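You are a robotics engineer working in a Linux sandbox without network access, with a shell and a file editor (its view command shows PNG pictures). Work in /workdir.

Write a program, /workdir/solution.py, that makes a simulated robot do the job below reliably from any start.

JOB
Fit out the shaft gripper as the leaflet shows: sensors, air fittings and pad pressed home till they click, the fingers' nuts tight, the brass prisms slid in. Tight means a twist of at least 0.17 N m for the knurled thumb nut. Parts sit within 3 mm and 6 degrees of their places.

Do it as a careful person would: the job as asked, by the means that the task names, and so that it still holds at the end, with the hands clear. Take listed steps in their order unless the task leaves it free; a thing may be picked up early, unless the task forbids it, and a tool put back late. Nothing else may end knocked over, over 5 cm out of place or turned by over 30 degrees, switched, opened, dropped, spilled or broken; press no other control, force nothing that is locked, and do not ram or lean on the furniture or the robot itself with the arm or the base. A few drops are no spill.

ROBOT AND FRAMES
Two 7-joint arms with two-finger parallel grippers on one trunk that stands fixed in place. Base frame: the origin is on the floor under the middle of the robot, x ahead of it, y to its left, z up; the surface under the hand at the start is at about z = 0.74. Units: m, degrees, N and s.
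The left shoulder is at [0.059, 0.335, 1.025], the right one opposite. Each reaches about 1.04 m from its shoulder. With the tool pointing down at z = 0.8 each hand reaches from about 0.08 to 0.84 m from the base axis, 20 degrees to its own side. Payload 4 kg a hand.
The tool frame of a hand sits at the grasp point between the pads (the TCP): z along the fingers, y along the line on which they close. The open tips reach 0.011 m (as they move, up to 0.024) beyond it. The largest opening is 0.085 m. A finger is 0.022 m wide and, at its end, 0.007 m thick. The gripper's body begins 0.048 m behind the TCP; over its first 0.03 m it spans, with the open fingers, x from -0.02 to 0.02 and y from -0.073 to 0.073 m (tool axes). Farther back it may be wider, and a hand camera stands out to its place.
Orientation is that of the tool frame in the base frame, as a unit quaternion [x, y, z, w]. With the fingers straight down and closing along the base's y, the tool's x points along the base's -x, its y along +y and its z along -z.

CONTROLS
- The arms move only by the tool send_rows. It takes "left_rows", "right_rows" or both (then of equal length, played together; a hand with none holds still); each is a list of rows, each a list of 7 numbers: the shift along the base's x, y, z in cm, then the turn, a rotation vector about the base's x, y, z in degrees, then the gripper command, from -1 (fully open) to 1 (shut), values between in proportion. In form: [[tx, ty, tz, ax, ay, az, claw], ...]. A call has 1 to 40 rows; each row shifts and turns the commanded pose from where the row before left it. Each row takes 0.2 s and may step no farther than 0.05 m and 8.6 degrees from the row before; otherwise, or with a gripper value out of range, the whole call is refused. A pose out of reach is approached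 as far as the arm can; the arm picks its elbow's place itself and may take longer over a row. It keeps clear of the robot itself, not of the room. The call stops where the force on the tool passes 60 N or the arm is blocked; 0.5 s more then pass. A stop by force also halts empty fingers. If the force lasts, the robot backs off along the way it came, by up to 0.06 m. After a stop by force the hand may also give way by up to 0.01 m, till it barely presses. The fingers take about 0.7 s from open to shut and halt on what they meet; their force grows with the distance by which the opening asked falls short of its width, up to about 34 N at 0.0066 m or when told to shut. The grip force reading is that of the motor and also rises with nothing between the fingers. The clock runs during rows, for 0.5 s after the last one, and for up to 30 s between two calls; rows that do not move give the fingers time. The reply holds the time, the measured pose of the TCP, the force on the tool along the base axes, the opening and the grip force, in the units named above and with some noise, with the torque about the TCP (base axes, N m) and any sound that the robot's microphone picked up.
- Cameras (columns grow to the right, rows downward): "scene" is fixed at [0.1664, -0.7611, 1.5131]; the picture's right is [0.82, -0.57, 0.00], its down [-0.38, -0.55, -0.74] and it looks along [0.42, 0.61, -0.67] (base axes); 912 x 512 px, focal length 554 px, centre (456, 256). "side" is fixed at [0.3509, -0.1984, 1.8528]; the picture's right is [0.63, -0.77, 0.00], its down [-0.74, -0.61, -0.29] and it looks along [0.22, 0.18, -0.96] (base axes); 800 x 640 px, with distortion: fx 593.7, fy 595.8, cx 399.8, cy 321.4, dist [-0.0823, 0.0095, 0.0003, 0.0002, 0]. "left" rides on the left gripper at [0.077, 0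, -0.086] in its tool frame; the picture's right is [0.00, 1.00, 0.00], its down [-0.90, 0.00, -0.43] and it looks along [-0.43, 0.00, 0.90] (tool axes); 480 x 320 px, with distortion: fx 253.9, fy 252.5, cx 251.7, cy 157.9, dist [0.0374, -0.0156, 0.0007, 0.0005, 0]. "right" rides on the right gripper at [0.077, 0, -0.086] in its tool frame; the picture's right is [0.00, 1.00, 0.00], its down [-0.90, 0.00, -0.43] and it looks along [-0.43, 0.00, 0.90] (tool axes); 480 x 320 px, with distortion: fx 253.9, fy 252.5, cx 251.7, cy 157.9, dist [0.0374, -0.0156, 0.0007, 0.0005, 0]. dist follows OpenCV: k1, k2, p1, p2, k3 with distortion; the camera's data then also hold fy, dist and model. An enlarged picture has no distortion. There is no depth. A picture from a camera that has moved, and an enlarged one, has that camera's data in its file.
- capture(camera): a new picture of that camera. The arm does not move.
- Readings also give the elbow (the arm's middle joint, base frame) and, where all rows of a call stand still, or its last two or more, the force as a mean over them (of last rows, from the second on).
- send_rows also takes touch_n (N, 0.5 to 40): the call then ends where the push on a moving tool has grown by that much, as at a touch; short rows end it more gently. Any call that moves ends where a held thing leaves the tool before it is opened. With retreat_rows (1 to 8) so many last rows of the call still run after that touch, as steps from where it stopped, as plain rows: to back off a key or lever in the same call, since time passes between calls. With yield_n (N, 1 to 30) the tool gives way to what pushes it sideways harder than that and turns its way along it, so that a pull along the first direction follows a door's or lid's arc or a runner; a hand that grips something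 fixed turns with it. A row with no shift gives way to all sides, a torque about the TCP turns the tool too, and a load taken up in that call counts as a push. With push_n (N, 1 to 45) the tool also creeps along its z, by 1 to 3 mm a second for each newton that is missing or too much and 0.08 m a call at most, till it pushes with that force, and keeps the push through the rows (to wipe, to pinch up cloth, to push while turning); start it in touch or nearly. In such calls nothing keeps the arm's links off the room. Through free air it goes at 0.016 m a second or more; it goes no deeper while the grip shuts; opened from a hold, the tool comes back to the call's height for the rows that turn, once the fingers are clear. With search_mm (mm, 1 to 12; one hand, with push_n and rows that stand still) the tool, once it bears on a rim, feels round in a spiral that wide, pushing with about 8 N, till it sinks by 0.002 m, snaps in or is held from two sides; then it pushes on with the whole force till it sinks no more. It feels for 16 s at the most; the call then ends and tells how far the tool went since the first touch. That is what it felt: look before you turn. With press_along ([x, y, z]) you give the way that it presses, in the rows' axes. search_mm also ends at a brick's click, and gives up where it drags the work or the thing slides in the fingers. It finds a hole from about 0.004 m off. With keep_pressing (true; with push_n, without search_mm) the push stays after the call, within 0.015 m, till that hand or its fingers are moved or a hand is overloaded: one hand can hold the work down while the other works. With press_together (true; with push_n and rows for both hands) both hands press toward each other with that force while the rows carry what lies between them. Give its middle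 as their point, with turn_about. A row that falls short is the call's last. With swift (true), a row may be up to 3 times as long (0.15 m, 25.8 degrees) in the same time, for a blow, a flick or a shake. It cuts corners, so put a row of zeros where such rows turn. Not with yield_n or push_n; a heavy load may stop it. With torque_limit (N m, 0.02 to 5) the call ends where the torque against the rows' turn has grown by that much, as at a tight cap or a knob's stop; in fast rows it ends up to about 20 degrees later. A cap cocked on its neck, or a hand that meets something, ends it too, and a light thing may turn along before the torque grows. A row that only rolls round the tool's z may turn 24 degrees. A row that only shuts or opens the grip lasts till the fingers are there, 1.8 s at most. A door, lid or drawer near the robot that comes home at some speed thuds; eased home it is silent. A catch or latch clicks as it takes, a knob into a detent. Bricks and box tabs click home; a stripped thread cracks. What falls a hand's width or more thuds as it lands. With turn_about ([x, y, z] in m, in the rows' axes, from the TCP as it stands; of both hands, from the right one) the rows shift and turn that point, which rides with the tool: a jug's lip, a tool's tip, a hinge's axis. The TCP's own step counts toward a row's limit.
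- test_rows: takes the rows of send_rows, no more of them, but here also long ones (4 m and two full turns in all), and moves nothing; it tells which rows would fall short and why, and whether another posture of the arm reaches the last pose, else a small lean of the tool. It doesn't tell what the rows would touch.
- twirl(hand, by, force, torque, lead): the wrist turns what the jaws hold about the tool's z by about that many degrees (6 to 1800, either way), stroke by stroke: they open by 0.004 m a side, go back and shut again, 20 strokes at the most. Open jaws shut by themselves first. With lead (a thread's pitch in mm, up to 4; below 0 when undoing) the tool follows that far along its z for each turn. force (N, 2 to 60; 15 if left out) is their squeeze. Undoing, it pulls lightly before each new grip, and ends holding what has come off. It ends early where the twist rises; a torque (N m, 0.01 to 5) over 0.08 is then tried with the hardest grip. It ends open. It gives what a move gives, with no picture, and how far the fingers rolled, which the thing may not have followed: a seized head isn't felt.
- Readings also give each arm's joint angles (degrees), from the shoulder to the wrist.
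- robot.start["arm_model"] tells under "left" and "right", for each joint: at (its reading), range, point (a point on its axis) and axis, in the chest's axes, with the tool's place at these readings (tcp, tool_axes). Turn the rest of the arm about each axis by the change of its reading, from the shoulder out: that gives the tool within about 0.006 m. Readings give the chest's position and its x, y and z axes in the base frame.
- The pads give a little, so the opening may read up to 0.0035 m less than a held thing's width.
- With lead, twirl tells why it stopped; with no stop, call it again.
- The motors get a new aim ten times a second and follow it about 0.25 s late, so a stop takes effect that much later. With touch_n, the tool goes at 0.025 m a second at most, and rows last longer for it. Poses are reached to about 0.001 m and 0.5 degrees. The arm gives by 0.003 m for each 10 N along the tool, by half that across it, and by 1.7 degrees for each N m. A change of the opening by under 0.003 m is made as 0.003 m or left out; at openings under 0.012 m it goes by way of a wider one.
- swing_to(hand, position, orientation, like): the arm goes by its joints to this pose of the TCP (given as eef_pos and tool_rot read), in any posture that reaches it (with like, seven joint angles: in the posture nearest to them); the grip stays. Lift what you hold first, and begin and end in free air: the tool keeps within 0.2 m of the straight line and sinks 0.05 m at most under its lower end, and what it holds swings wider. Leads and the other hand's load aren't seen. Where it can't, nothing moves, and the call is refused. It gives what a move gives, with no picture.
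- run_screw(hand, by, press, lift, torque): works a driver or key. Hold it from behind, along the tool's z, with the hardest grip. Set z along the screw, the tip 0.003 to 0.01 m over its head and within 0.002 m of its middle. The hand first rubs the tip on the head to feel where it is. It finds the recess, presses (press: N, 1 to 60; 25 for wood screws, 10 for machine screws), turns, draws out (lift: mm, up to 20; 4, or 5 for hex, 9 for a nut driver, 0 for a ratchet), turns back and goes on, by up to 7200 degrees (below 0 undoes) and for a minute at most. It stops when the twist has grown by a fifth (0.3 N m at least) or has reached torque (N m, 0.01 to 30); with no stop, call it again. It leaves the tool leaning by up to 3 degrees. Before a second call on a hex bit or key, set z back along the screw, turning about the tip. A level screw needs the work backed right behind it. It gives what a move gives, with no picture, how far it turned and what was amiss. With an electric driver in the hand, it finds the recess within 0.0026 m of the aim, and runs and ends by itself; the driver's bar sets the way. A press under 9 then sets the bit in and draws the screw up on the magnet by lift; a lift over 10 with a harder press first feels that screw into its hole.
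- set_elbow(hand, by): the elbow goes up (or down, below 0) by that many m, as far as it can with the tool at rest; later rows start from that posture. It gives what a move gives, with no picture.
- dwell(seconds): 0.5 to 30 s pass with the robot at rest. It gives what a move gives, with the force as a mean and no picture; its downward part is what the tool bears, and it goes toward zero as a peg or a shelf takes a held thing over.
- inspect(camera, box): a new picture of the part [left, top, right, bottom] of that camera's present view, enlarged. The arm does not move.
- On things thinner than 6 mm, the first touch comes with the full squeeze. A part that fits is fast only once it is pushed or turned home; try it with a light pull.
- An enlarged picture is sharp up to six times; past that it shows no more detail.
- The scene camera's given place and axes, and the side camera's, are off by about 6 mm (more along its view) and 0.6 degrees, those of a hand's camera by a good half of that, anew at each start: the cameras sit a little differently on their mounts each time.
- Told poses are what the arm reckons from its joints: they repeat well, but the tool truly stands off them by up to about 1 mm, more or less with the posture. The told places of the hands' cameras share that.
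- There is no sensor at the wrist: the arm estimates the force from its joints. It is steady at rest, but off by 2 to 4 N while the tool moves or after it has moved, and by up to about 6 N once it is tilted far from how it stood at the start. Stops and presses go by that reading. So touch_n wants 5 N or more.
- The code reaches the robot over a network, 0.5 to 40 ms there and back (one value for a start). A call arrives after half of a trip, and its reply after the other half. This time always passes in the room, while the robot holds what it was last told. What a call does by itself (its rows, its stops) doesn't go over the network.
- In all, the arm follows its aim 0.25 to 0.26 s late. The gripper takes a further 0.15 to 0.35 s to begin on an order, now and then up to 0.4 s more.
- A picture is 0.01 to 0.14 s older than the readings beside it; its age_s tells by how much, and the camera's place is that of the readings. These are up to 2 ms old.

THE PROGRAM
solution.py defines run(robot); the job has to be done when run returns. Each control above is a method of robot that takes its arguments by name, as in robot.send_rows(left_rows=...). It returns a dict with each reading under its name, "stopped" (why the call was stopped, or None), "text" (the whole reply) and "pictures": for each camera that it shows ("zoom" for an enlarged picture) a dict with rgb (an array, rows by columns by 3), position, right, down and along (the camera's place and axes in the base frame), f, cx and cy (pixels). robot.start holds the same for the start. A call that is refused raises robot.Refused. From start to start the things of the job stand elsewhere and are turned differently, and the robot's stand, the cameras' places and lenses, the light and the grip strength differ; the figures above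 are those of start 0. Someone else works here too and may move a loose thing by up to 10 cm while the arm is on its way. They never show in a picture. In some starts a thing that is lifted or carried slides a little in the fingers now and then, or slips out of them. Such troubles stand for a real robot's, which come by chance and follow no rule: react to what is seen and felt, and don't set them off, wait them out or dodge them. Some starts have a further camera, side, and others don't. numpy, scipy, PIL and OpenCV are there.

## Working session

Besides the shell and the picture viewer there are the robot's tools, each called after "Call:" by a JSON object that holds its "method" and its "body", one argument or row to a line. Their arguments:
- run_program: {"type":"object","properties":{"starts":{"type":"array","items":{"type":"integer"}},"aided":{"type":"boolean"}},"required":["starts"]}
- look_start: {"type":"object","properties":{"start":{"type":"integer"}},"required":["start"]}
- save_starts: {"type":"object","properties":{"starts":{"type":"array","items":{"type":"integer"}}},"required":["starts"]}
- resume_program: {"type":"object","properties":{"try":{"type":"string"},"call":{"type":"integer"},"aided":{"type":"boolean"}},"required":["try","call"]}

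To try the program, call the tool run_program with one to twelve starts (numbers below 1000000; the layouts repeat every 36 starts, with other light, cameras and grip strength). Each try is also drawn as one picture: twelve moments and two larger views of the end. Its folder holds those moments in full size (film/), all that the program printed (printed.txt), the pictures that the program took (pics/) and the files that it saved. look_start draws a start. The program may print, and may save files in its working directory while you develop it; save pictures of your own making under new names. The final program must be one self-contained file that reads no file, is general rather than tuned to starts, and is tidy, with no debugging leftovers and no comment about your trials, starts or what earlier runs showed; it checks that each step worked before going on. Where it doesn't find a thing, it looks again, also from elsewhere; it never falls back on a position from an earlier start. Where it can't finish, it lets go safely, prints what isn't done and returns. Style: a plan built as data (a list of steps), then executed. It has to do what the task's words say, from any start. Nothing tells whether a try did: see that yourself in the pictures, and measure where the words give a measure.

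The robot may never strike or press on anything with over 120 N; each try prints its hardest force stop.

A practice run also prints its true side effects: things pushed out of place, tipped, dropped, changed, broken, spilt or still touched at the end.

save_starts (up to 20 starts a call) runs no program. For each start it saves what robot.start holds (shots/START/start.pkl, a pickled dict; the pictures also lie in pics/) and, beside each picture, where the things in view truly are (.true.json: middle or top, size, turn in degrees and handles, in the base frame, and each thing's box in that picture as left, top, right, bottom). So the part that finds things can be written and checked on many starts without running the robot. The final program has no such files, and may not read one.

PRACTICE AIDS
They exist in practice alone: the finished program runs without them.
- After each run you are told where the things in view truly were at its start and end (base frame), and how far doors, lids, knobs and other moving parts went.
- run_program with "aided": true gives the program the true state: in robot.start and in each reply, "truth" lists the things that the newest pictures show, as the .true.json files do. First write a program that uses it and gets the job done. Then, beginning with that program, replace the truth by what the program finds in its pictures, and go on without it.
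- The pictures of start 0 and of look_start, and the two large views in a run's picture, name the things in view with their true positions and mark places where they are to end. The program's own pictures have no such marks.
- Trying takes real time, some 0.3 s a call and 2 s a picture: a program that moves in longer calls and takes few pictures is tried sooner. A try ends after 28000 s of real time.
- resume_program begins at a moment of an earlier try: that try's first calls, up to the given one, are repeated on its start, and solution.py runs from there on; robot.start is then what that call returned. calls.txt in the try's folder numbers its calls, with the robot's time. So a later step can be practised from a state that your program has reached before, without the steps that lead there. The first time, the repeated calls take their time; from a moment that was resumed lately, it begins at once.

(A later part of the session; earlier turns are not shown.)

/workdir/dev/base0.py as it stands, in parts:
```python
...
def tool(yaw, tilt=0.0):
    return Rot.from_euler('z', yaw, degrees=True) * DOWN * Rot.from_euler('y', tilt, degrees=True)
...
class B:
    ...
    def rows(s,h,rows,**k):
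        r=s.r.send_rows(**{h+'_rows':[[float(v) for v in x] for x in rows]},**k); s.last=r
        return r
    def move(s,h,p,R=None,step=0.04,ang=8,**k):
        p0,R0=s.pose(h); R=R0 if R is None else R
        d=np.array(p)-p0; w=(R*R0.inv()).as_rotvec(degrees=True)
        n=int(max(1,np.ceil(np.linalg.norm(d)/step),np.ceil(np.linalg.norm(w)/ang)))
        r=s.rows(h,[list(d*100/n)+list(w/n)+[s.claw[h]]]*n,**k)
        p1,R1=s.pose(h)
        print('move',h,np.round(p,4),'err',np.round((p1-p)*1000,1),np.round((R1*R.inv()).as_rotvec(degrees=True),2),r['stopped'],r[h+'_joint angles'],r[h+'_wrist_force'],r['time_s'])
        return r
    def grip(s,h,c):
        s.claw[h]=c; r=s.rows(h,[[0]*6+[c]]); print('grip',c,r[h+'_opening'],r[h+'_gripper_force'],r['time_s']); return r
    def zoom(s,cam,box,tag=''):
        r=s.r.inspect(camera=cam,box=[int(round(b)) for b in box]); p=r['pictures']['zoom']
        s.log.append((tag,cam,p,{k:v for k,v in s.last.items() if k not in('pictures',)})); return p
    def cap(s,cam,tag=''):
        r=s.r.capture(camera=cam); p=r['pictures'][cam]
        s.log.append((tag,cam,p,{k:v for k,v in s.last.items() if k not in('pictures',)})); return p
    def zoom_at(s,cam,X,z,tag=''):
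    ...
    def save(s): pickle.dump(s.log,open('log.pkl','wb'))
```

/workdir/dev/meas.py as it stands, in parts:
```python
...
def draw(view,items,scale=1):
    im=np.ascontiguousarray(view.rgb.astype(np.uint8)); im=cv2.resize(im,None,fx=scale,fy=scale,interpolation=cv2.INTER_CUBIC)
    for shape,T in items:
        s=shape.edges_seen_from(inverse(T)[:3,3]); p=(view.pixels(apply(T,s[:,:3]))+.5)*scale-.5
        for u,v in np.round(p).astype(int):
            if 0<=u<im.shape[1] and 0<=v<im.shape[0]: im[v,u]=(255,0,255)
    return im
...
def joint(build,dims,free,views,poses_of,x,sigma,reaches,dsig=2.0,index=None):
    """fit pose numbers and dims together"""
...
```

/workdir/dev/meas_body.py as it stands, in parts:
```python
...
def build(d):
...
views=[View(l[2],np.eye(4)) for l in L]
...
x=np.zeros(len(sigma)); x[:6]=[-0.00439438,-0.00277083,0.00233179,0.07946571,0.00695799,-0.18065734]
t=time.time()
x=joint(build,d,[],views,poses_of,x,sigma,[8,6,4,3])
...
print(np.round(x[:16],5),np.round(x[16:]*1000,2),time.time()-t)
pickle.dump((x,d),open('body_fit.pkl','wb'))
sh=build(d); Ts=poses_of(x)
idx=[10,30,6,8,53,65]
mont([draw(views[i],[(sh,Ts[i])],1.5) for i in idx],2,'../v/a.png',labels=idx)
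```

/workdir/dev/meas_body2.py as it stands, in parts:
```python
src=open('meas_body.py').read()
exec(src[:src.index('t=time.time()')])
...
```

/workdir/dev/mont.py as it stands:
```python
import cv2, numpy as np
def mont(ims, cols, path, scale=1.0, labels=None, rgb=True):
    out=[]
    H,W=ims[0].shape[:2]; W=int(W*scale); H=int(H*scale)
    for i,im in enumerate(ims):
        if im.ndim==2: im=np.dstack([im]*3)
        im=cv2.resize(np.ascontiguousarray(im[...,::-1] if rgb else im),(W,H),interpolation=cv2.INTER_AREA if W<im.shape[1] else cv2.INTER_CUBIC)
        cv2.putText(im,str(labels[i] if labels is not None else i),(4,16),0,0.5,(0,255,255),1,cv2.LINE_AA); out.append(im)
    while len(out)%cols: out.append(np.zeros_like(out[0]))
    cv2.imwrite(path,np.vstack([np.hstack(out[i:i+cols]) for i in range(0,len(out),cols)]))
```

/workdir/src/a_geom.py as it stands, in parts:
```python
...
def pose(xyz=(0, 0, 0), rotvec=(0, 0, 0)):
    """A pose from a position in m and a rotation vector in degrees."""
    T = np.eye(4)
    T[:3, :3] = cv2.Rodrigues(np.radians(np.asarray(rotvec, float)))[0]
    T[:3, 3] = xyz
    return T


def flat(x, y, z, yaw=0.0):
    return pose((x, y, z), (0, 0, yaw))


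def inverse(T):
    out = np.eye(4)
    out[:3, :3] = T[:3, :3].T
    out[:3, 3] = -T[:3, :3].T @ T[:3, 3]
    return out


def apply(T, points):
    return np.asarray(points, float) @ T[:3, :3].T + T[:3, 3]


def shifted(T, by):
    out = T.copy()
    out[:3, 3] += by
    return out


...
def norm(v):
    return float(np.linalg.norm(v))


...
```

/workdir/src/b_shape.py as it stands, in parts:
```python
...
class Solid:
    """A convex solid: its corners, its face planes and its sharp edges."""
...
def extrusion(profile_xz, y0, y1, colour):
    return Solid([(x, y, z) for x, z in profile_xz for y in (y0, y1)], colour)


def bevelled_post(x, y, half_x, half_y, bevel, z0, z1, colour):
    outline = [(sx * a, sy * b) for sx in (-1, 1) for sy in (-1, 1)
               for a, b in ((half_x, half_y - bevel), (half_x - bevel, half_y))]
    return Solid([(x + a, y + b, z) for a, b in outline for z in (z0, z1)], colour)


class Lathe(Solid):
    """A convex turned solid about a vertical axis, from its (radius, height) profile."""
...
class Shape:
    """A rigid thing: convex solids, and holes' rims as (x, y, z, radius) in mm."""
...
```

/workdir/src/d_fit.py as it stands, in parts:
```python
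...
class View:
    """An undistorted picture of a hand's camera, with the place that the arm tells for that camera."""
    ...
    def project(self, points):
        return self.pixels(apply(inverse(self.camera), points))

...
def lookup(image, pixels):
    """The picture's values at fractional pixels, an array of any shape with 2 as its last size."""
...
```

```bash
cd /workdir/dev; export OMP_NUM_THREADS=1 OPENBLAS_NUM_THREADS=1; cat > meas_body3.py <<'EOF'
src=open('meas_body.py').read()
exec(src[:src.index('t=time.time()')])
x,d=pickle.load(open('body_fit.pkl','rb'))
d={a:b*1.009 for a,b in d.items()}; d['pinr']=4.8; d['pinr2']=3.6; d['pinz']+=1
d.update(row=36,stud=93,sock=62)
def poses_of(x):
    D={'right':pose(x[:3],x[3:6]),'left':pose(x[6:9],x[9:12])}; Bd={'right':flat(0.6306+x[12],-0.1281+x[13],0.74,x[14]),'left':flat(0.6306+x[15],-0.1281+x[16],0.74+x[18],x[17])}
    return [inverse(v.told@D[l[1]])@Bd[l[1]] for l,v in zip(L,views)]
sigma=[.004]*3+[.4]*3+[.004]*3+[.4]*3+[.01,.01,3]*2+[0.002]
x=np.array([-.00348,-.00302,.00087,-.02,-.12,.38,-.00036,-.0009,-.0031,-.44,-.05,-.06,.00015,.00008,-.29,.00025,-.00107,.04,-.0011])
x=joint(build,d,[],views,poses_of,x,sigma,[2,1])
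x=joint(build,d,[k for k in d if k not in('row','stud','sock','sockr')],views,poses_of,x,sigma,[1.5,1,.7,.5,.5])
print(np.round(x,5))
EOF
cat > meas_parts.py <<'EOF'
from meas import *
Bq=pickle.load(open('../runs/005_start0/log.pkl','rb'))
HE={'right':pose([-.00348,-.00302,.00087],[-.02,-.12,.38]),'left':pose([-.00036,-.0009,-.0031],[-.44,-.05,-.06])}
def finger(d):
    globals().update(d)   # origin: middle of footprint, upright at +x
    back=lambda z: xb+(xk-xb)*(z-ft)/(zk-ft)
    S=[box(-hl,hl,-hw,hw,0,ft,'g'),extrusion([(xb,ft),(hl,ft),(hl,zs),(back(zs),zs)],-hw,hw,'g'),
       extrusion([(back(zs),zs),(xs0,zs),(xs0,H),(xt,H),(xk,zk)],-hw,hw,'g')]
    for s in(-1,1): S+=[box(xs0,hl,s*ys,s*hw,zs,H,'g'),box(xs1,hl,s*yn,s*ys,zs,H,'g')]
    return Shape(S,[(h1,0,ft,r1),(h2,0,ft,r2)])
def prism(d):
    globals().update(d)   # tongue at -x
    S=[extrusion([(xb,0),(xf,0),(xf,zl),(xv,H/2),(xb,H/2)],-hw,hw,'y'),extrusion([(xb,H),(xf,H),(xf,H-zl),(xv,H/2),(xb,H/2)],-hw,hw,'y')]
    pts=[(x,s*ty,z) for x in(t0,t1) for s in(-1,1) for z in(tz0+cz,tz1-cz)]+[(x,s*(ty-c),z) for x in(t0+c,t1-c) for s in(-1,1) for z in(tz0,tz1)]
    S.append(Solid(pts,'y'))
    S.append(Solid([(x,s*ny,z) for x in(t1-1,xb) for s in(-1,1) for z in(tz0+cz,tz1-cz)]+[(x,s*(ny-c),z) for x in(t1-1,xb) for s in(-1,1) for z in(tz0,tz1)],'y'))
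    return Shape(S)
def two(d):
    globals().update(d)
    return Shape([Lathe([(r1,0),(r1,z1),(r1b,z2)],'a'),Lathe([(r2,z2),(r2,z3),(r2b,z4)],'b')])
def nut(d):
    globals().update(d)
    return Shape([Lathe([(r1,0),(r1,z1)],'a'),Lathe([(r2,z1),(r2,z2)],'b')],[(0,0,z2,h1),(0,0,z2-1,h2)])
def sensor(d):
    globals().update(d)
    S=[bevelled_post(0,0,hx,hy,bv,0,hz,'w')]
    for s in(-1,1): S+=[Lathe([(r1,hz),(r1,z1)],'a',s*sp,0),Lathe([(r2,z1),(r2,z2),(r3,z3)],'a',s*sp,0)]
    return Shape(S,[(s*sp,0,hz,rh) for s in(-1,1)]+[(s*sp,0,zc,r2+.1) for s in(-1,1)])
J={'finger':(finger,dict(hl=39,hw=15,ft=8,xb=18,xk=21,zk=62,xt=26,H=72,zs=38,xs0=29.5,xs1=35.5,ys=9.5,yn=4.5,h1=-22,h2=4,r1=3.4,r2=3.4),(.447,.243,25)),
 'prism':(prism,dict(xb=-2,xf=12.5,zl=4,xv=5,H=36,hw=15,ty=9,t0=-12.5,t1=-7,tz0=1,tz1=34,cz=3,c=1.2,ny=4),(.477,-.393,-92)),
 'valve':(two,dict(r1=9.5,z1=24,r1b=8.5,z2=26,r2=6,z3=35,r2b=5.4,z4=36),(.723,-.534,0)),
 'silencer':(two,dict(r1=9.5,z1=14,r1b=9,z2=15,r2=8.5,z3=38,r2b=6,z4=41),(.816,-.401,0)),
 'pad':(two,dict(r1=11.5,z1=28,r1b=10.5,z2=29,r2=8.5,z3=39,r2b=5.5,z4=42),(.401,-.170,0)),
 'nut':(nut,dict(r1=6.5,z1=12,r2=12.2,z2=24,h1=4,h2=3),(.737,.128,0)),
 'sensor':(sensor,dict(hx=51,hy=23,bv=3,hz=20,sp=28,r1=5.9,z1=52,zc=52,r2=6,z2=61,r3=5,z3=62,rh=7),(.640,-.3855,-96))}
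import sys
ims=[]
for name in sys.argv[1:]:
    build,d,(X,Y,yaw)=J[name]
    L=[l for l in Bq if l[0].startswith(name)]; views=[View(l[2],HE[l[1]]) for l in L]
    stn=[i//2 if name=='finger' else i for i in range(len(L))]
    f=lambda x:[inverse(shifted(v.camera,x[4+3*s:7+3*s]))@flat(X+x[0],Y+x[1],.74+x[2],yaw+x[3]) for v,s in zip(views,stn)]
    sigma=[.005,.005,.002,3 if name in('finger','prism','sensor') else 1e-3]+[.0001]*(3*len(L)); x=np.zeros(len(sigma))
    x=joint(build,d,[],views,f,x,sigma,[5,3,2])
    x=joint(build,d,list(d),views,f,x,sigma,[3,2,2,1.5,1,1,.7,.5,.4,.4],dsig=.7)
    print(name,np.round(x[:3]*1000,2),round(x[3],2),np.round(np.std(x[4:])*1000,2))
    sh=build(d); Ts=f(x)
    for i in {'finger':[0,1,7,10],'prism':[0,3,7]}.get(name,[0]): ims.append(draw(views[i],[(sh,Ts[i])]))
mont(ims,3,'../v/b.png')
EOF
python3 meas_body3.py > body3.txt & python3 meas_parts.py finger prism valve silencer pad nut sensor; wait; cat body3.txt
```

```text
support 0.443 
support 0.854 hl=38.71 hw=14.76 ft=12.20 xb=18.74 xk=18.90 zk=62.25 xt=25.11 H=71.94 zs=36.34(±0.1) xs0=28.77 xs1=35.04 ys=9.42 yn=4.40 h1=-21.91 h2=3.78 r1=3.33 r2=3.35
finger [ 0.    0.01 -1.03] -0.0 0.08
support 0.47 
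support 0.855 xb=-2.09(±0.3) xf=12.28(±0.3) zl=4.50 xv=4.35(±0.3) H=35.82 hw=14.77 ty=9.03 t0=-12.19(±0.3) t1=-6.77(±0.3) tz0=-0.07 tz1=36.05 cz=2.57 c=1.17 ny=4.03
prism [ 0.08  1.49 -0.03] -0.2 0.15
support 0.575 
support 0.749 r1=9.50 z1=24.79 r1b=9.51 z2=24.84 r2=5.65 z3=33.94 r2b=5.61 z4=35.63
valve [-0.5   1.35  0.35] 0.0 0.15
support 0.559 
support 0.889 r1=9.50 z1=14.73 r1b=9.54 z2=14.91 r2=8.50 z3=37.56 r2b=6.52 z4=40.62
silencer [0.1  1.31 0.43] 0.0 0.14
support 0.265 
support 0.904 r1=11.95 z1=28.73 r1b=12.26 z2=28.40 r2=9.00 z3=40.45 r2b=6.00 z4=43.50
pad [-4.84 -1.14  0.57] 0.0 0.16
support 0.622 
support 0.778 r1=6.79 z1=12.72 r2=12.30 z2=23.64 h1=4.06 h2=3.00(±0.7)
nut [ 0.1   0.14 -0.75] 0.0 0.1
support 0.464 
support 0.801 hx=51.27(±0.1) hy=23.88 bv=0.21(±0.2) hz=23.11 sp=28.03 r1=5.98 z1=52.31(±0.1) zc=52.51(±0.1) r2=5.99 z2=60.91 r3=6.01 z3=60.89 rh=7.47
sensor [-0.36  1.66  0.19] -0.78 0.12
support 0.728 
support 0.749 sx0=20.41 sx1=51.52 sy0=30.34 sy1=111.60 sz=59.83 bx=57.70 by=118.55 bz=50.87 sockh=11.57 sockb=1.17 sockz=74.32 sockr2=7.05 pinz=65.66 pinr=4.72 pinr2=3.81 studz=81.80 studr=2.97 studr2=1.79 dow=66.97 dowz=69.19 dowr=2.93 dowr2=1.92 nx=-81.96 n1=24.99 n2=74.99 nz=41.94 nr=3.90 nr2=2.77 mx0=-95.40 mx1=-68.58 my=99.44 mz=29.76 px0=-99.19 px1=61.84 py=125.51 pz=11.56
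[-4.0100e-03 -2.5500e-03  9.1000e-04  7.6290e-02 -2.5830e-02  3.3250e-02
 -7.0000e-04 -4.6000e-04 -3.0900e-03 -3.4416e-01  2.8750e-02 -1.6064e-01
  2.1000e-04  4.0000e-05  7.4080e-02  2.9000e-04 -1.1000e-03  1.6495e-01
 -1.1500e-03]
```

View /workdir/v/b.png

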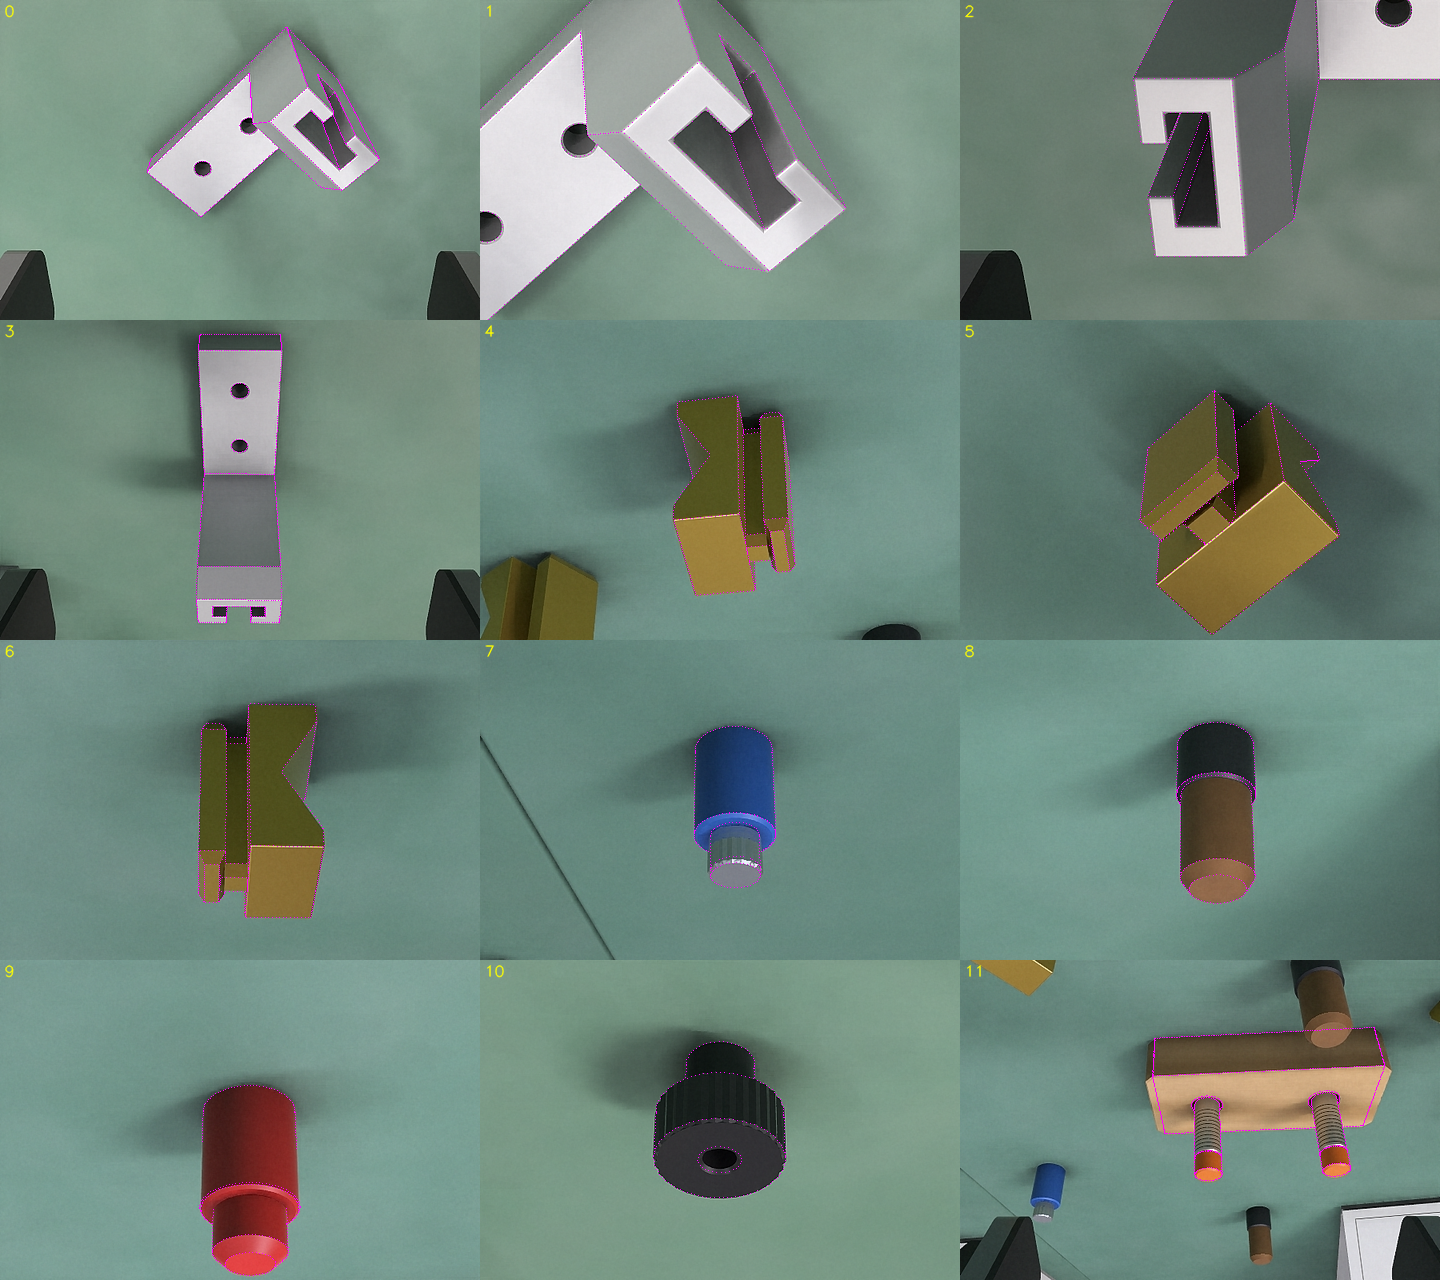

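```bash
cd /workdir; cat dev/base0.py > solution.py; cat >> solution.py <<'EOF'
def run(robot):
    b=B(robot)
    b.move('left',[0.45,0.5,1.05])
    P=np.array([0.36,-0.42,1.0]); C=robot.start['pictures']['scene']['position']
    d=(C-P)/np.linalg.norm(C-P)
    z=np.array([0,0,-1.]); z-=d*(z@d); z/=np.linalg.norm(z)
    Rx=Rot.from_matrix(np.c_[-d,np.cross(z,-d),z]); Ry=Rot.from_matrix(np.c_[np.cross(-d,z),-d,z])
    for R,cl in((Ry,[-1]),(Rx,[-1,-.2,0.25,1])):
        b.move('right',P,R); b.move('right',P,R)
        for c in cl:
            b.grip('right',c); b.zoom_at('scene',P-z*0.025,5,'g')
        b.zoom_at('scene',P-z*0.1,2.2,'G')
    b.move('right',[0.36,-0.3,0.85],tool(0))
    for c in(1,.75,.5,.25,0,-.25,-.5,-.75,-1,-.5,0,.5):
        b.grip('right',c); b.rows('right',[[0]*6+[c]]); print('  ',b.last['right_opening']); b.zoom('right',[130,160,370,320],'tips')
    b.cap('right')
    for i in range(8):
        b.rows('right',[[0.03,0.03,0.03,0,0,0.1,.5]]); print(b.last['right_eef_pos'],b.last['right_tool_rot'],b.last['right_wrist_force'],b.last['time_s'])
    for i in range(8):
        b.rows('right',[[-0.03,-0.03,-0.03,0,0,-0.1,.5]]); print(b.last['right_eef_pos'],b.last['right_tool_rot'],b.last['right_wrist_force'],b.last['time_s'])
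    for i in range(2):
        b.rows('right',[[3,3,3,0,0,0,.5]]); print(b.last['right_eef_pos'],b.last['right_tool_rot'],b.last['right_wrist_force'],b.last['time_s'])
        for j in range(3):
            b.rows('right',[[0,0,0,0,0,0,.5]]); print(b.last['right_eef_pos'],b.last['right_tool_rot'],b.last['right_wrist_force'],b.last['time_s'])
    print(robot.test_rows(right_rows=[[30,0,0,0,0,0,0],[30,0,0,0,0,0,0],[0,0,0,0,0,170,0]]))
    print(robot.test_rows(right_rows=[[10,0,0,0,0,0,0]]))
    b.save(); print(' '*3000)
EOF
```

```text
(no output)
```

Call:
{"method": "run_program", "body": {
  "starts": [0],
  "aided": true
}}

```text
start 0: the program crashed; ended at 53 s after 72 calls; force stops 0; side effects: none; picture: runs/006_start0/film.png
truly, at the start (base frame, m): gripper finger middle [0.447, 0.243, 0.776], turned 25.0 degrees; prism insert middle [0.528, -0.458, 0.758], turned -56.0 degrees; gripper finger middle [0.622, 0.179, 0.776], turned -156.0 degrees; prism insert middle [0.477, -0.393, 0.758], turned -92.0 degrees; gripper finger middle [0.548, 0.062, 0.776], turned -110.0 degrees; prism insert middle [0.543, -0.529, 0.758], turned 178.0 degrees; gripper finger middle [0.666, 0.274, 0.776], turned -145.0 degrees; prism insert middle [0.612, -0.29, 0.758], turned -28.0 degrees; knurled thumb nut middle [0.848, 0.211, 0.752], turned 36.0 degrees; knurled thumb nut middle [0.729, -0.211, 0.752], turned -160.0 degrees; knurled thumb nut middle [0.737, 0.128, 0.752], turned -151.0 degrees; knurled thumb nut middle [0.76, 0.022, 0.752], turned -165.0 degrees; proximity sensor middle [0.643, -0.358, 0.775], turned -96.0 degrees; throttle valve middle [0.723, -0.534, 0.758], turned -62.0 degrees; air silencer middle [0.816, -0.401,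 0.76], turned -142.0 degrees; proximity sensor middle [0.637, -0.413, 0.775], turned -96.0 degrees
truly, at the end (base frame, m): gripper finger middle [0.447, 0.243, 0.776], turned 25.0 degrees; prism insert middle [0.528, -0.458, 0.758], turned -56.0 degrees; gripper finger middle [0.622, 0.179, 0.776], turned -156.0 degrees; prism insert middle [0.477, -0.393, 0.758], turned -92.0 degrees; gripper finger middle [0.548, 0.062, 0.776], turned -110.0 degrees; prism insert middle [0.543, -0.529, 0.758], turned 178.0 degrees; gripper finger middle [0.666, 0.274, 0.776], turned -145.0 degrees; prism insert middle [0.612, -0.29, 0.758], turned -28.0 degrees; knurled thumb nut middle [0.848, 0.211, 0.752], turned 36.0 degrees; knurled thumb nut middle [0.729, -0.211, 0.752], turned -160.0 degrees; knurled thumb nut middle [0.737, 0.128, 0.752], turned -151.0 degrees; knurled thumb nut middle [0.76, 0.022, 0.752], turned -165.0 degrees; proximity sensor middle [0.643, -0.358, 0.775], turned -96.0 degrees; throttle valve middle [0.723, -0.534, 0.758], turned -62.0 degrees; air silencer middle [0.816, -0.401, 0.76], turned -142.0 degrees; proximity sensor middle [0.637, -0.413, 0.775], turned -96.0 degrees
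] [1.7, -1.3, -0.9] 19.2
grip 1 0.0 25.8 19.9
   0.0
grip 0.75 0.0108 0.2 21.7
   0.0108
grip 0.5 0.0209 0.1 23.6
   0.0209
grip 0.25 0.0321 0.1 25.5
   0.0321
grip 0 0.0428 0.1 27.3
   0.0428
grip -0.25 0.0528 0.1 29.2
   0.0528
grip -0.5 0.064 0.2 31.1
   0.064
grip -0.75 0.0748 0.0 32.9
   0.0748
grip -1 0.0848 0.1 34.8
   0.0848
grip -0.5 0.064 0.1 36.8
   0.064
grip 0 0.0428 0.1 38.9
   0.0428
grip 0.5 0.0209 0.0 40.8
   0.0209
[0.36, -0.2997, 0.85] [0.001, 1.0, 0.003, 0.001] [1.6, -1.2, -0.9] 42.3
[0.3606, -0.299, 0.8502] [0.001, 1.0, 0.003, 0.001] [1.2, -1.4, -0.7] 43.0
[0.361, -0.2992, 0.8509] [-0.003, 1.0, 0.003, 0.001] [1.6, -0.6, -1.4] 43.7
[0.3617, -0.2986, 0.8506] [-0.003, 1.0, 0.003, 0.001] [1.4, -1.2, -1.2] 44.4
[0.3617, -0.2986, 0.8516] [-0.003, 1.0, 0.003, 0.001] [2.0, -1.3, -1.1] 45.1
[0.3617, -0.2985, 0.8515] [-0.003, 1.0, 0.003, 0.001] [2.1, -1.3, -1.1] 45.9
[0.3621, -0.2977, 0.8517] [-0.003, 1.0, 0.003, 0.001] [2.6, -2.1, 0.0] 46.6
[0.3623, -0.2979, 0.8526] [-0.008, 1.0, 0.003, 0.001] [2.7, -2.4, 0.3] 47.3
[0.3623, -0.2978, 0.8515] [-0.008, 1.0, 0.003, 0.001] [2.2, -2.6, -0.2] 48.0
[0.3619, -0.2985, 0.8517] [-0.004, 1.0, 0.003, 0.001] [1.7, -2.7, -0.3] 48.7
[0.362, -0.2982, 0.8516] [-0.004, 1.0, 0.003, 0.001] [1.7, -2.6, -0.1] 49.4
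[0.3614, -0.299, 0.8516] [-0.004, 1.0, 0.003, 0.001] [1.6, -2.4, -0.2] 50.2
[0.3615, -0.299, 0.8507] [-0.004, 1.0, 0.003, 0.001] [2.0, -2.3, 0.2] 50.9
[0.3607, -0.2997, 0.8505] [-0.004, 1.0, 0.003, 0.001] [1.1, -2.5, -0.4] 51.6
[0.3607, -0.2996, 0.8505] [0.001, 1.0, 0.003, 0.001] [1.0, -2.0, -0.4] 52.3
[0.3603, -0.3005, 0.8494] [0.001, 1.0, 0.003, 0.001] [0.6, -1.3, 0.3] 53.0
Traceback (most recent call last):
  File "solution.py", line 64, in run
    b.rows('right',[[3,3,3,0,0,0,.5]]); print(b.last['right_eef_pos'],b.last['right_tool_rot'],b.last['right_wrist_force'],b.last['time_s'])
    ~~~~~~^^^^^^^^^^^^^^^^^^^^^^^^^^^^
  File "solution.py", line 13, in rows
    r=s.r.send_rows(**{h+'_rows':[[float(v) for v in x] for x in rows]},**k); s.last=r
Refused: row 1 steps farther than a row can; nothing moved
```

```bash
cd /workdir/dev; grep -v "^ *$" ../runs/006_start0/printed.txt | cut -c1-700 | tail -n +8; python3 - <<'EOF'
from meas import *
L=pickle.load(open('../runs/006_start0/log.pkl','rb'))
ims=[]
for i,ax,rng in [(1,0,.26),(6,1,.26),(2,1,.11),(4,1,.11)]:
    l=L[i]; v=View(l[2],np.eye(4)); T=np.eye(4); T[:3,:3]=Rotation.from_quat(l[3]['right_tool_rot']).as_matrix(); T[:3,3]=l[3]['right_eef_pos']
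    N=700; span=rng+.05
    a,z=np.meshgrid(np.linspace(-span/2,span/2,N),np.linspace(-rng,.05,N)); P=np.zeros((N,N,3)); P[...,ax]=a; P[...,2]=z
    im=(255*(lookup(v.rgb,v.project(apply(T,P.reshape(-1,3))).reshape(N,N,2))/255)**.6).astype(np.uint8)
    st=0.02 if rng>.2 else .01
    for k in np.arange(-30,30)*st:
        u=int((k+span/2)/span*N); w=int((k+rng)/span*N)
        if 0<=u<N: im[::4,u]=(255,255,0); cv2.putText(im,str(round(k*1000)),(u-8,N-5),0,.35,(255,0,0))
        if 0<=w<N: im[w,::4]=(255,255,0); cv2.putText(im,str(round(k*1000)),(0,w),0,.35,(255,0,0))
    ims.append(im)
mont(ims,2,'../v/a.png')
mont([L[i][2]['rgb'] for i in (7,9,11,13,15,19)],3,'../v/b.png')
EOF
```

```text
grip -0.2 0.0512 0.0 12.5
grip 0.25 0.0323 0.1 14.0
grip 1 0.0 24.8 15.4
move right [ 0.36 -0.3   0.85] err [0.  0.4 0. ] [ 0.34 -0.11  0.11] None [-26.8, 23.9, -41.1, 128.2, 26.4, 36.1, 146.5] [1.7, -1.3, -0.9] 19.2
grip 1 0.0 25.8 19.9
   0.0
grip 0.75 0.0108 0.2 21.7
   0.0108
grip 0.5 0.0209 0.1 23.6
   0.0209
grip 0.25 0.0321 0.1 25.5
   0.0321
grip 0 0.0428 0.1 27.3
   0.0428
grip -0.25 0.0528 0.1 29.2
   0.0528
grip -0.5 0.064 0.2 31.1
   0.064
grip -0.75 0.0748 0.0 32.9
   0.0748
grip -1 0.0848 0.1 34.8
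   0.0848
grip -0.5 0.064 0.1 36.8
   0.064
grip 0 0.0428 0.1 38.9
   0.0428
grip 0.5 0.0209 0.0 40.8
   0.0209
[0.36, -0.2997, 0.85] [0.001, 1.0, 0.003, 0.001] [1.6, -1.2, -0.9] 42.3
[0.3606, -0.299, 0.8502] [0.001, 1.0, 0.003, 0.001] [1.2, -1.4, -0.7] 43.0
[0.361, -0.2992, 0.8509] [-0.003, 1.0, 0.003, 0.001] [1.6, -0.6, -1.4] 43.7
[0.3617, -0.2986, 0.8506] [-0.003, 1.0, 0.003, 0.001] [1.4, -1.2, -1.2] 44.4
[0.3617, -0.2986, 0.8516] [-0.003, 1.0, 0.003, 0.001] [2.0, -1.3, -1.1] 45.1
[0.3617, -0.2985, 0.8515] [-0.003, 1.0, 0.003, 0.001] [2.1, -1.3, -1.1] 45.9
[0.3621, -0.2977, 0.8517] [-0.003, 1.0, 0.003, 0.001] [2.6, -2.1, 0.0] 46.6
[0.3623, -0.2979, 0.8526] [-0.008, 1.0, 0.003, 0.001] [2.7, -2.4, 0.3] 47.3
[0.3623, -0.2978, 0.8515] [-0.008, 1.0, 0.003, 0.001] [2.2, -2.6, -0.2] 48.0
[0.3619, -0.2985, 0.8517] [-0.004, 1.0, 0.003, 0.001] [1.7, -2.7, -0.3] 48.7
[0.362, -0.2982, 0.8516] [-0.004, 1.0, 0.003, 0.001] [1.7, -2.6, -0.1] 49.4
[0.3614, -0.299, 0.8516] [-0.004, 1.0, 0.003, 0.001] [1.6, -2.4, -0.2] 50.2
[0.3615, -0.299, 0.8507] [-0.004, 1.0, 0.003, 0.001] [2.0, -2.3, 0.2] 50.9
[0.3607, -0.2997, 0.8505] [-0.004, 1.0, 0.003, 0.001] [1.1, -2.5, -0.4] 51.6
[0.3607, -0.2996, 0.8505] [0.001, 1.0, 0.003, 0.001] [1.0, -2.0, -0.4] 52.3
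[0.3603, -0.3005, 0.8494] [0.001, 1.0, 0.003, 0.001] [0.6, -1.3, 0.3] 53.0
Traceback (most recent call last):
  File "solution.py", line 64, in run
    b.rows('right',[[3,3,3,0,0,0,.5]]); print(b.last['right_eef_pos'],b.last['right_tool_rot'],b.last['right_wrist_force'],b.last['time_s'])
    ~~~~~~^^^^^^^^^^^^^^^^^^^^^^^^^^^^
  File "solution.py", line 13, in rows
    r=s.r.send_rows(**{h+'_rows':[[float(v) for v in x] for x in rows]},**k); s.last=r
Refused: row 1 steps farther than a row can; nothing movedTraceback (most recent call last):
  File "<stdin>", line 2, in <module>
FileNotFoundError: [Errno 2] No such file or directory: '../runs/006_start0/log.pkl'
```

View /workdir/v/a.png

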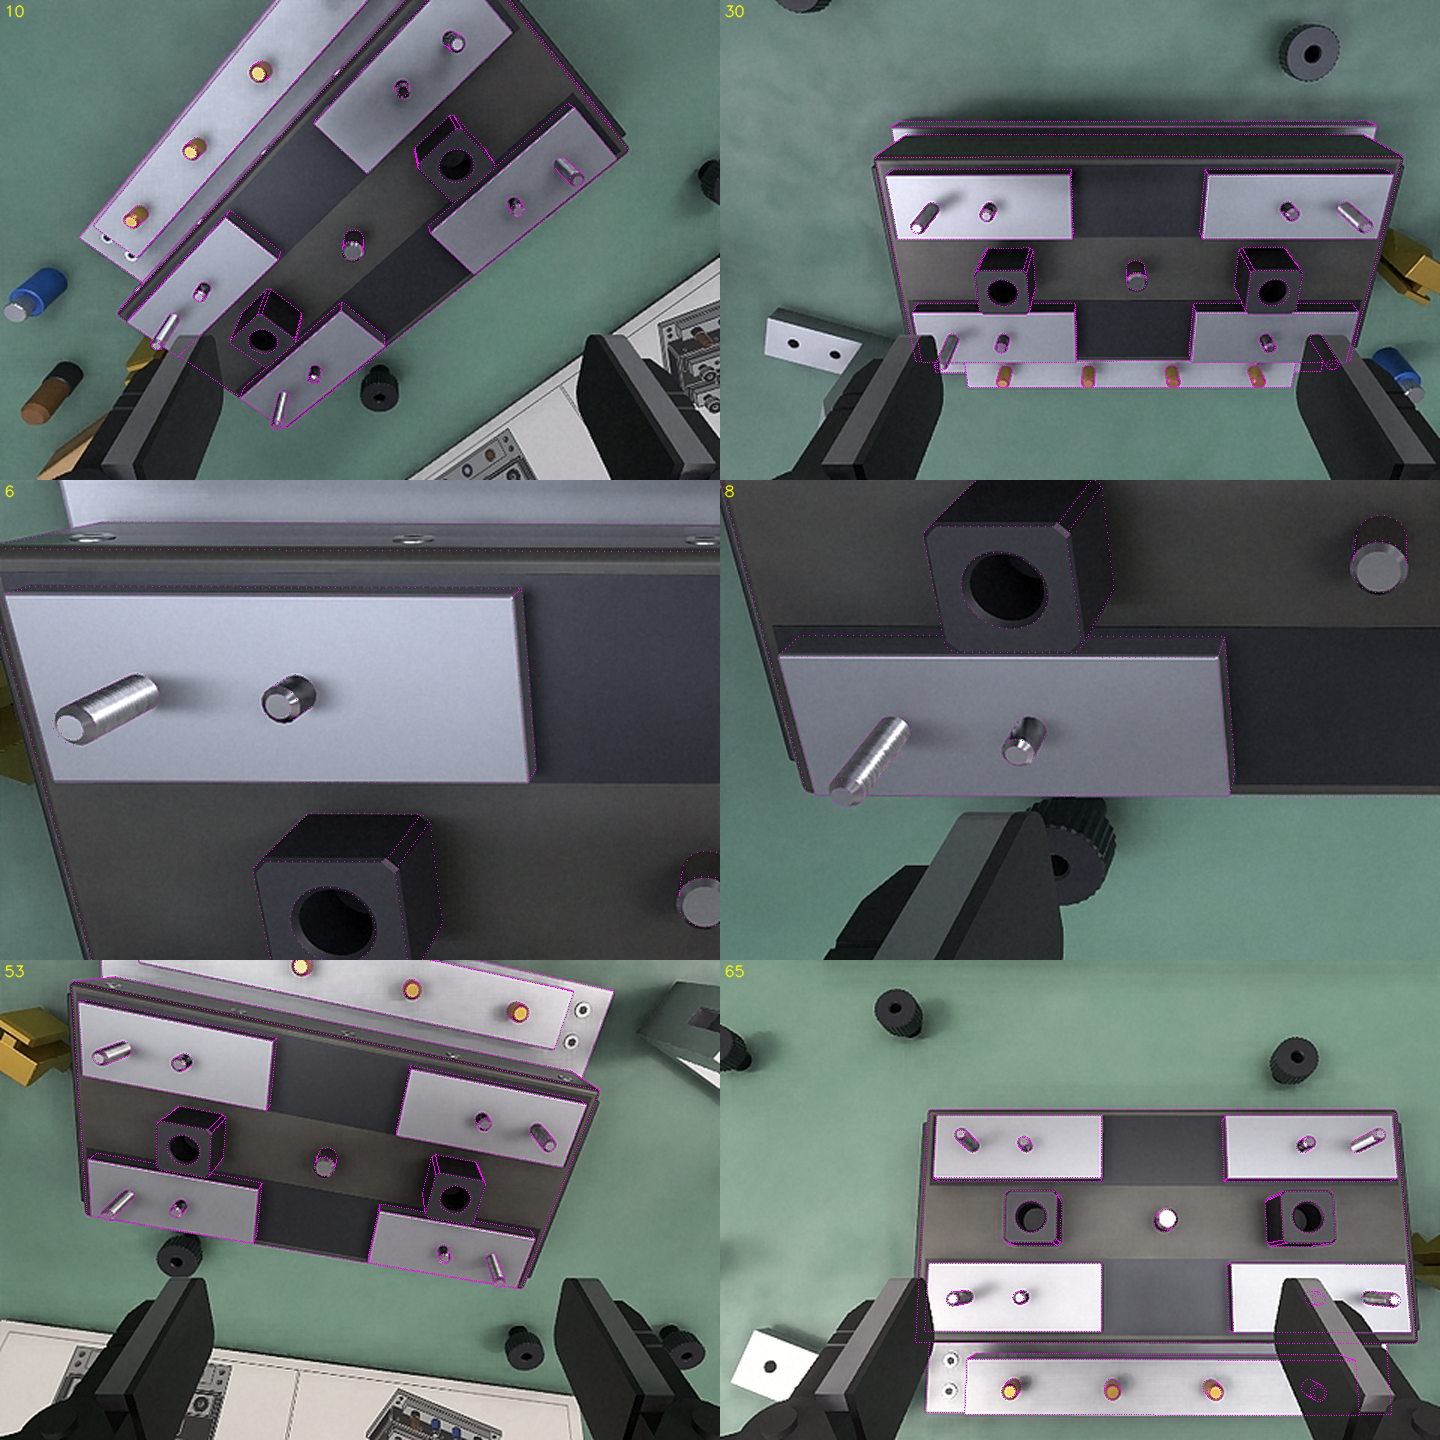

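View /workdir/v/b.png

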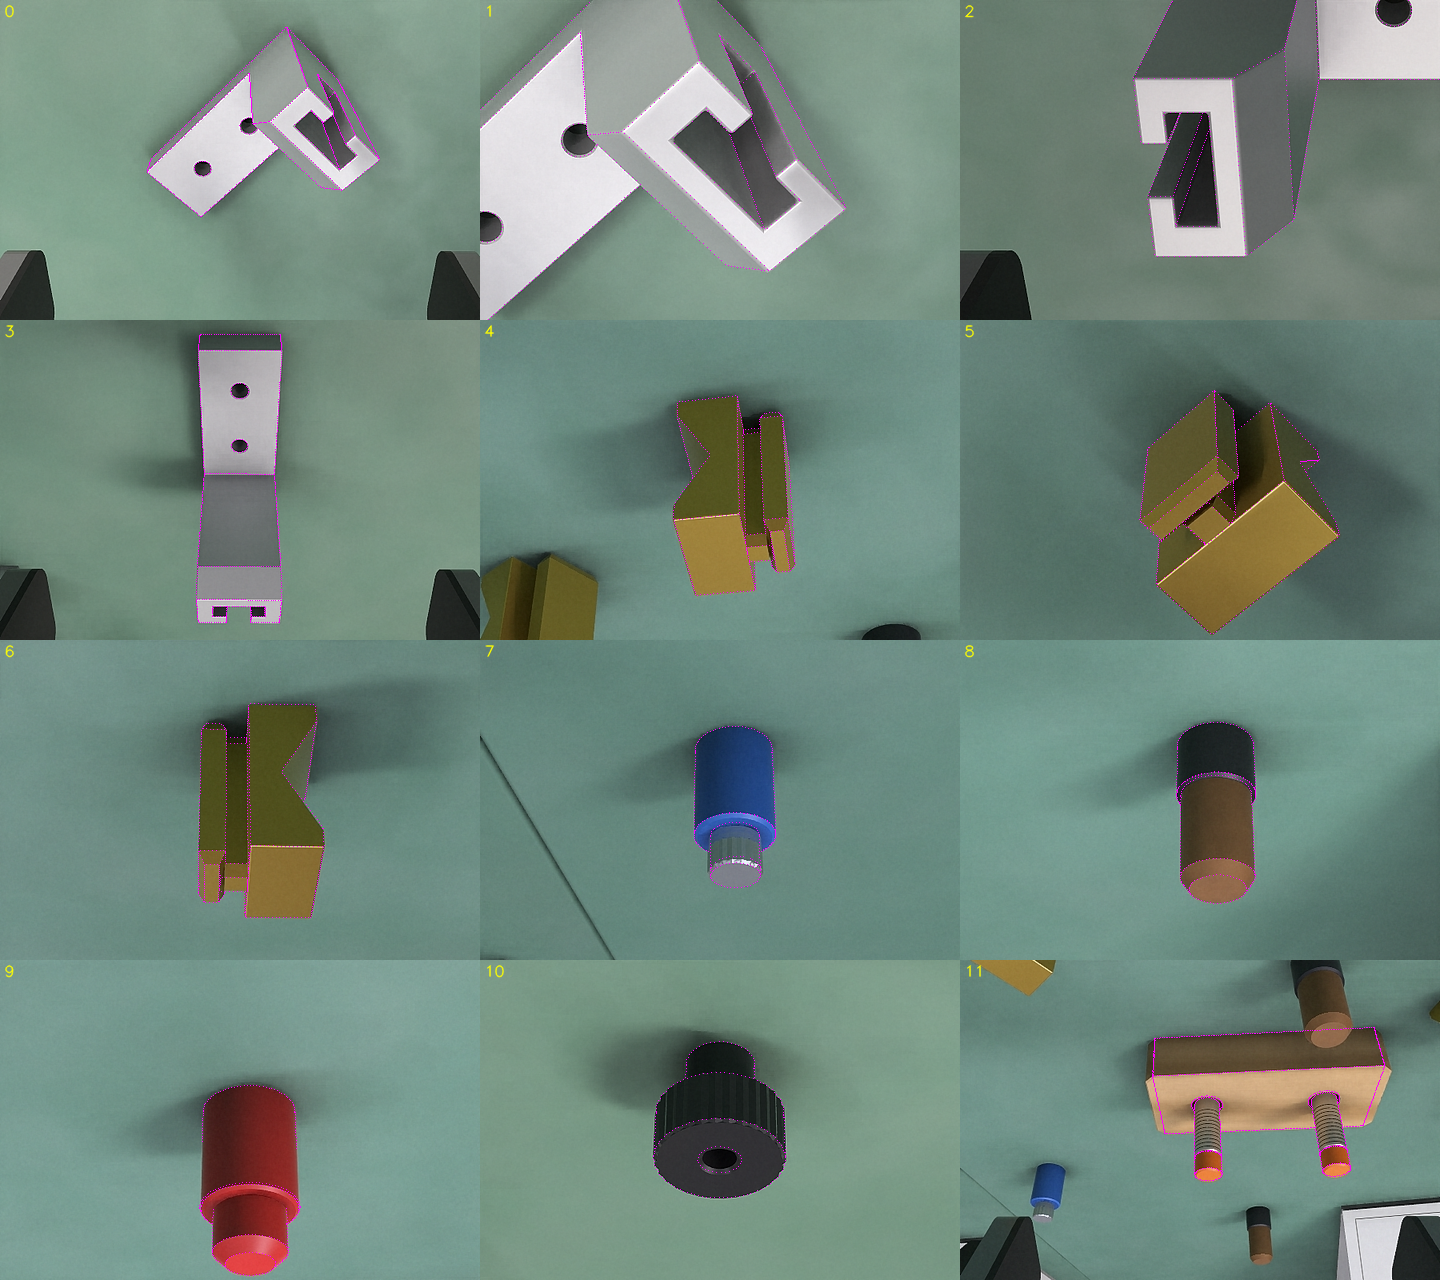

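```bash
cd /workdir; sed -i 's/\[\[3,3,3,0,0,0,.5\]\]/[[2,2,2,0,0,0,.5]]/' solution.py; rm v/a.png v/b.png
```

```text
(no output)
```

Call:
{"method": "run_program", "body": {
  "starts": [0],
  "aided": true
}}

```text
start 0: the program ran to its end; ended at 58 s after 81 calls; force stops 0; side effects: none; picture: runs/007_start0/film.png
truly, at the start (base frame, m): gripper finger middle [0.447, 0.243, 0.776], turned 25.0 degrees; prism insert middle [0.528, -0.458, 0.758], turned -56.0 degrees; gripper finger middle [0.622, 0.179, 0.776], turned -156.0 degrees; prism insert middle [0.477, -0.393, 0.758], turned -92.0 degrees; gripper finger middle [0.548, 0.062, 0.776], turned -110.0 degrees; prism insert middle [0.543, -0.529, 0.758], turned 178.0 degrees; gripper finger middle [0.666, 0.274, 0.776], turned -145.0 degrees; prism insert middle [0.612, -0.29, 0.758], turned -28.0 degrees; knurled thumb nut middle [0.848, 0.211, 0.752], turned 36.0 degrees; knurled thumb nut middle [0.729, -0.211, 0.752], turned -160.0 degrees; knurled thumb nut middle [0.737, 0.128, 0.752], turned -151.0 degrees; knurled thumb nut middle [0.76, 0.022, 0.752], turned -165.0 degrees; proximity sensor middle [0.643, -0.358, 0.775], turned -96.0 degrees; throttle valve middle [0.723, -0.534, 0.758], turned -62.0 degrees; air silencer middle [0.816, -0.401, 0.76], turned -142.0 degrees; proximity sensor middle [0.637, -0.413, 0.775], turned -96.0 degrees
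truly, at the end (base frame, m): gripper finger middle [0.447, 0.243, 0.776], turned 25.0 degrees; prism insert middle [0.528, -0.458, 0.758], turned -56.0 degrees; gripper finger middle [0.622, 0.179, 0.776], turned -156.0 degrees; prism insert middle [0.477, -0.393, 0.758], turned -92.0 degrees; gripper finger middle [0.548, 0.062, 0.776], turned -110.0 degrees; prism insert middle [0.543, -0.529, 0.758], turned 178.0 degrees; gripper finger middle [0.666, 0.274, 0.776], turned -145.0 degrees; prism insert middle [0.612, -0.29, 0.758], turned -28.0 degrees; knurled thumb nut middle [0.848, 0.211, 0.752], turned 36.0 degrees; knurled thumb nut middle [0.729, -0.211, 0.752], turned -160.0 degrees; knurled thumb nut middle [0.737, 0.128, 0.752], turned -151.0 degrees; knurled thumb nut middle [0.76, 0.022, 0.752], turned -165.0 degrees; proximity sensor middle [0.643, -0.358, 0.775], turned -96.0 degrees; throttle valve middle [0.723, -0.534, 0.758], turned -62.0 degrees; air silencer middle [0.816, -0.401, 0.76], turned -142.0 degrees; proximity sensor middle [0.637, -0.413, 0.775], turned -96.0 degrees
```

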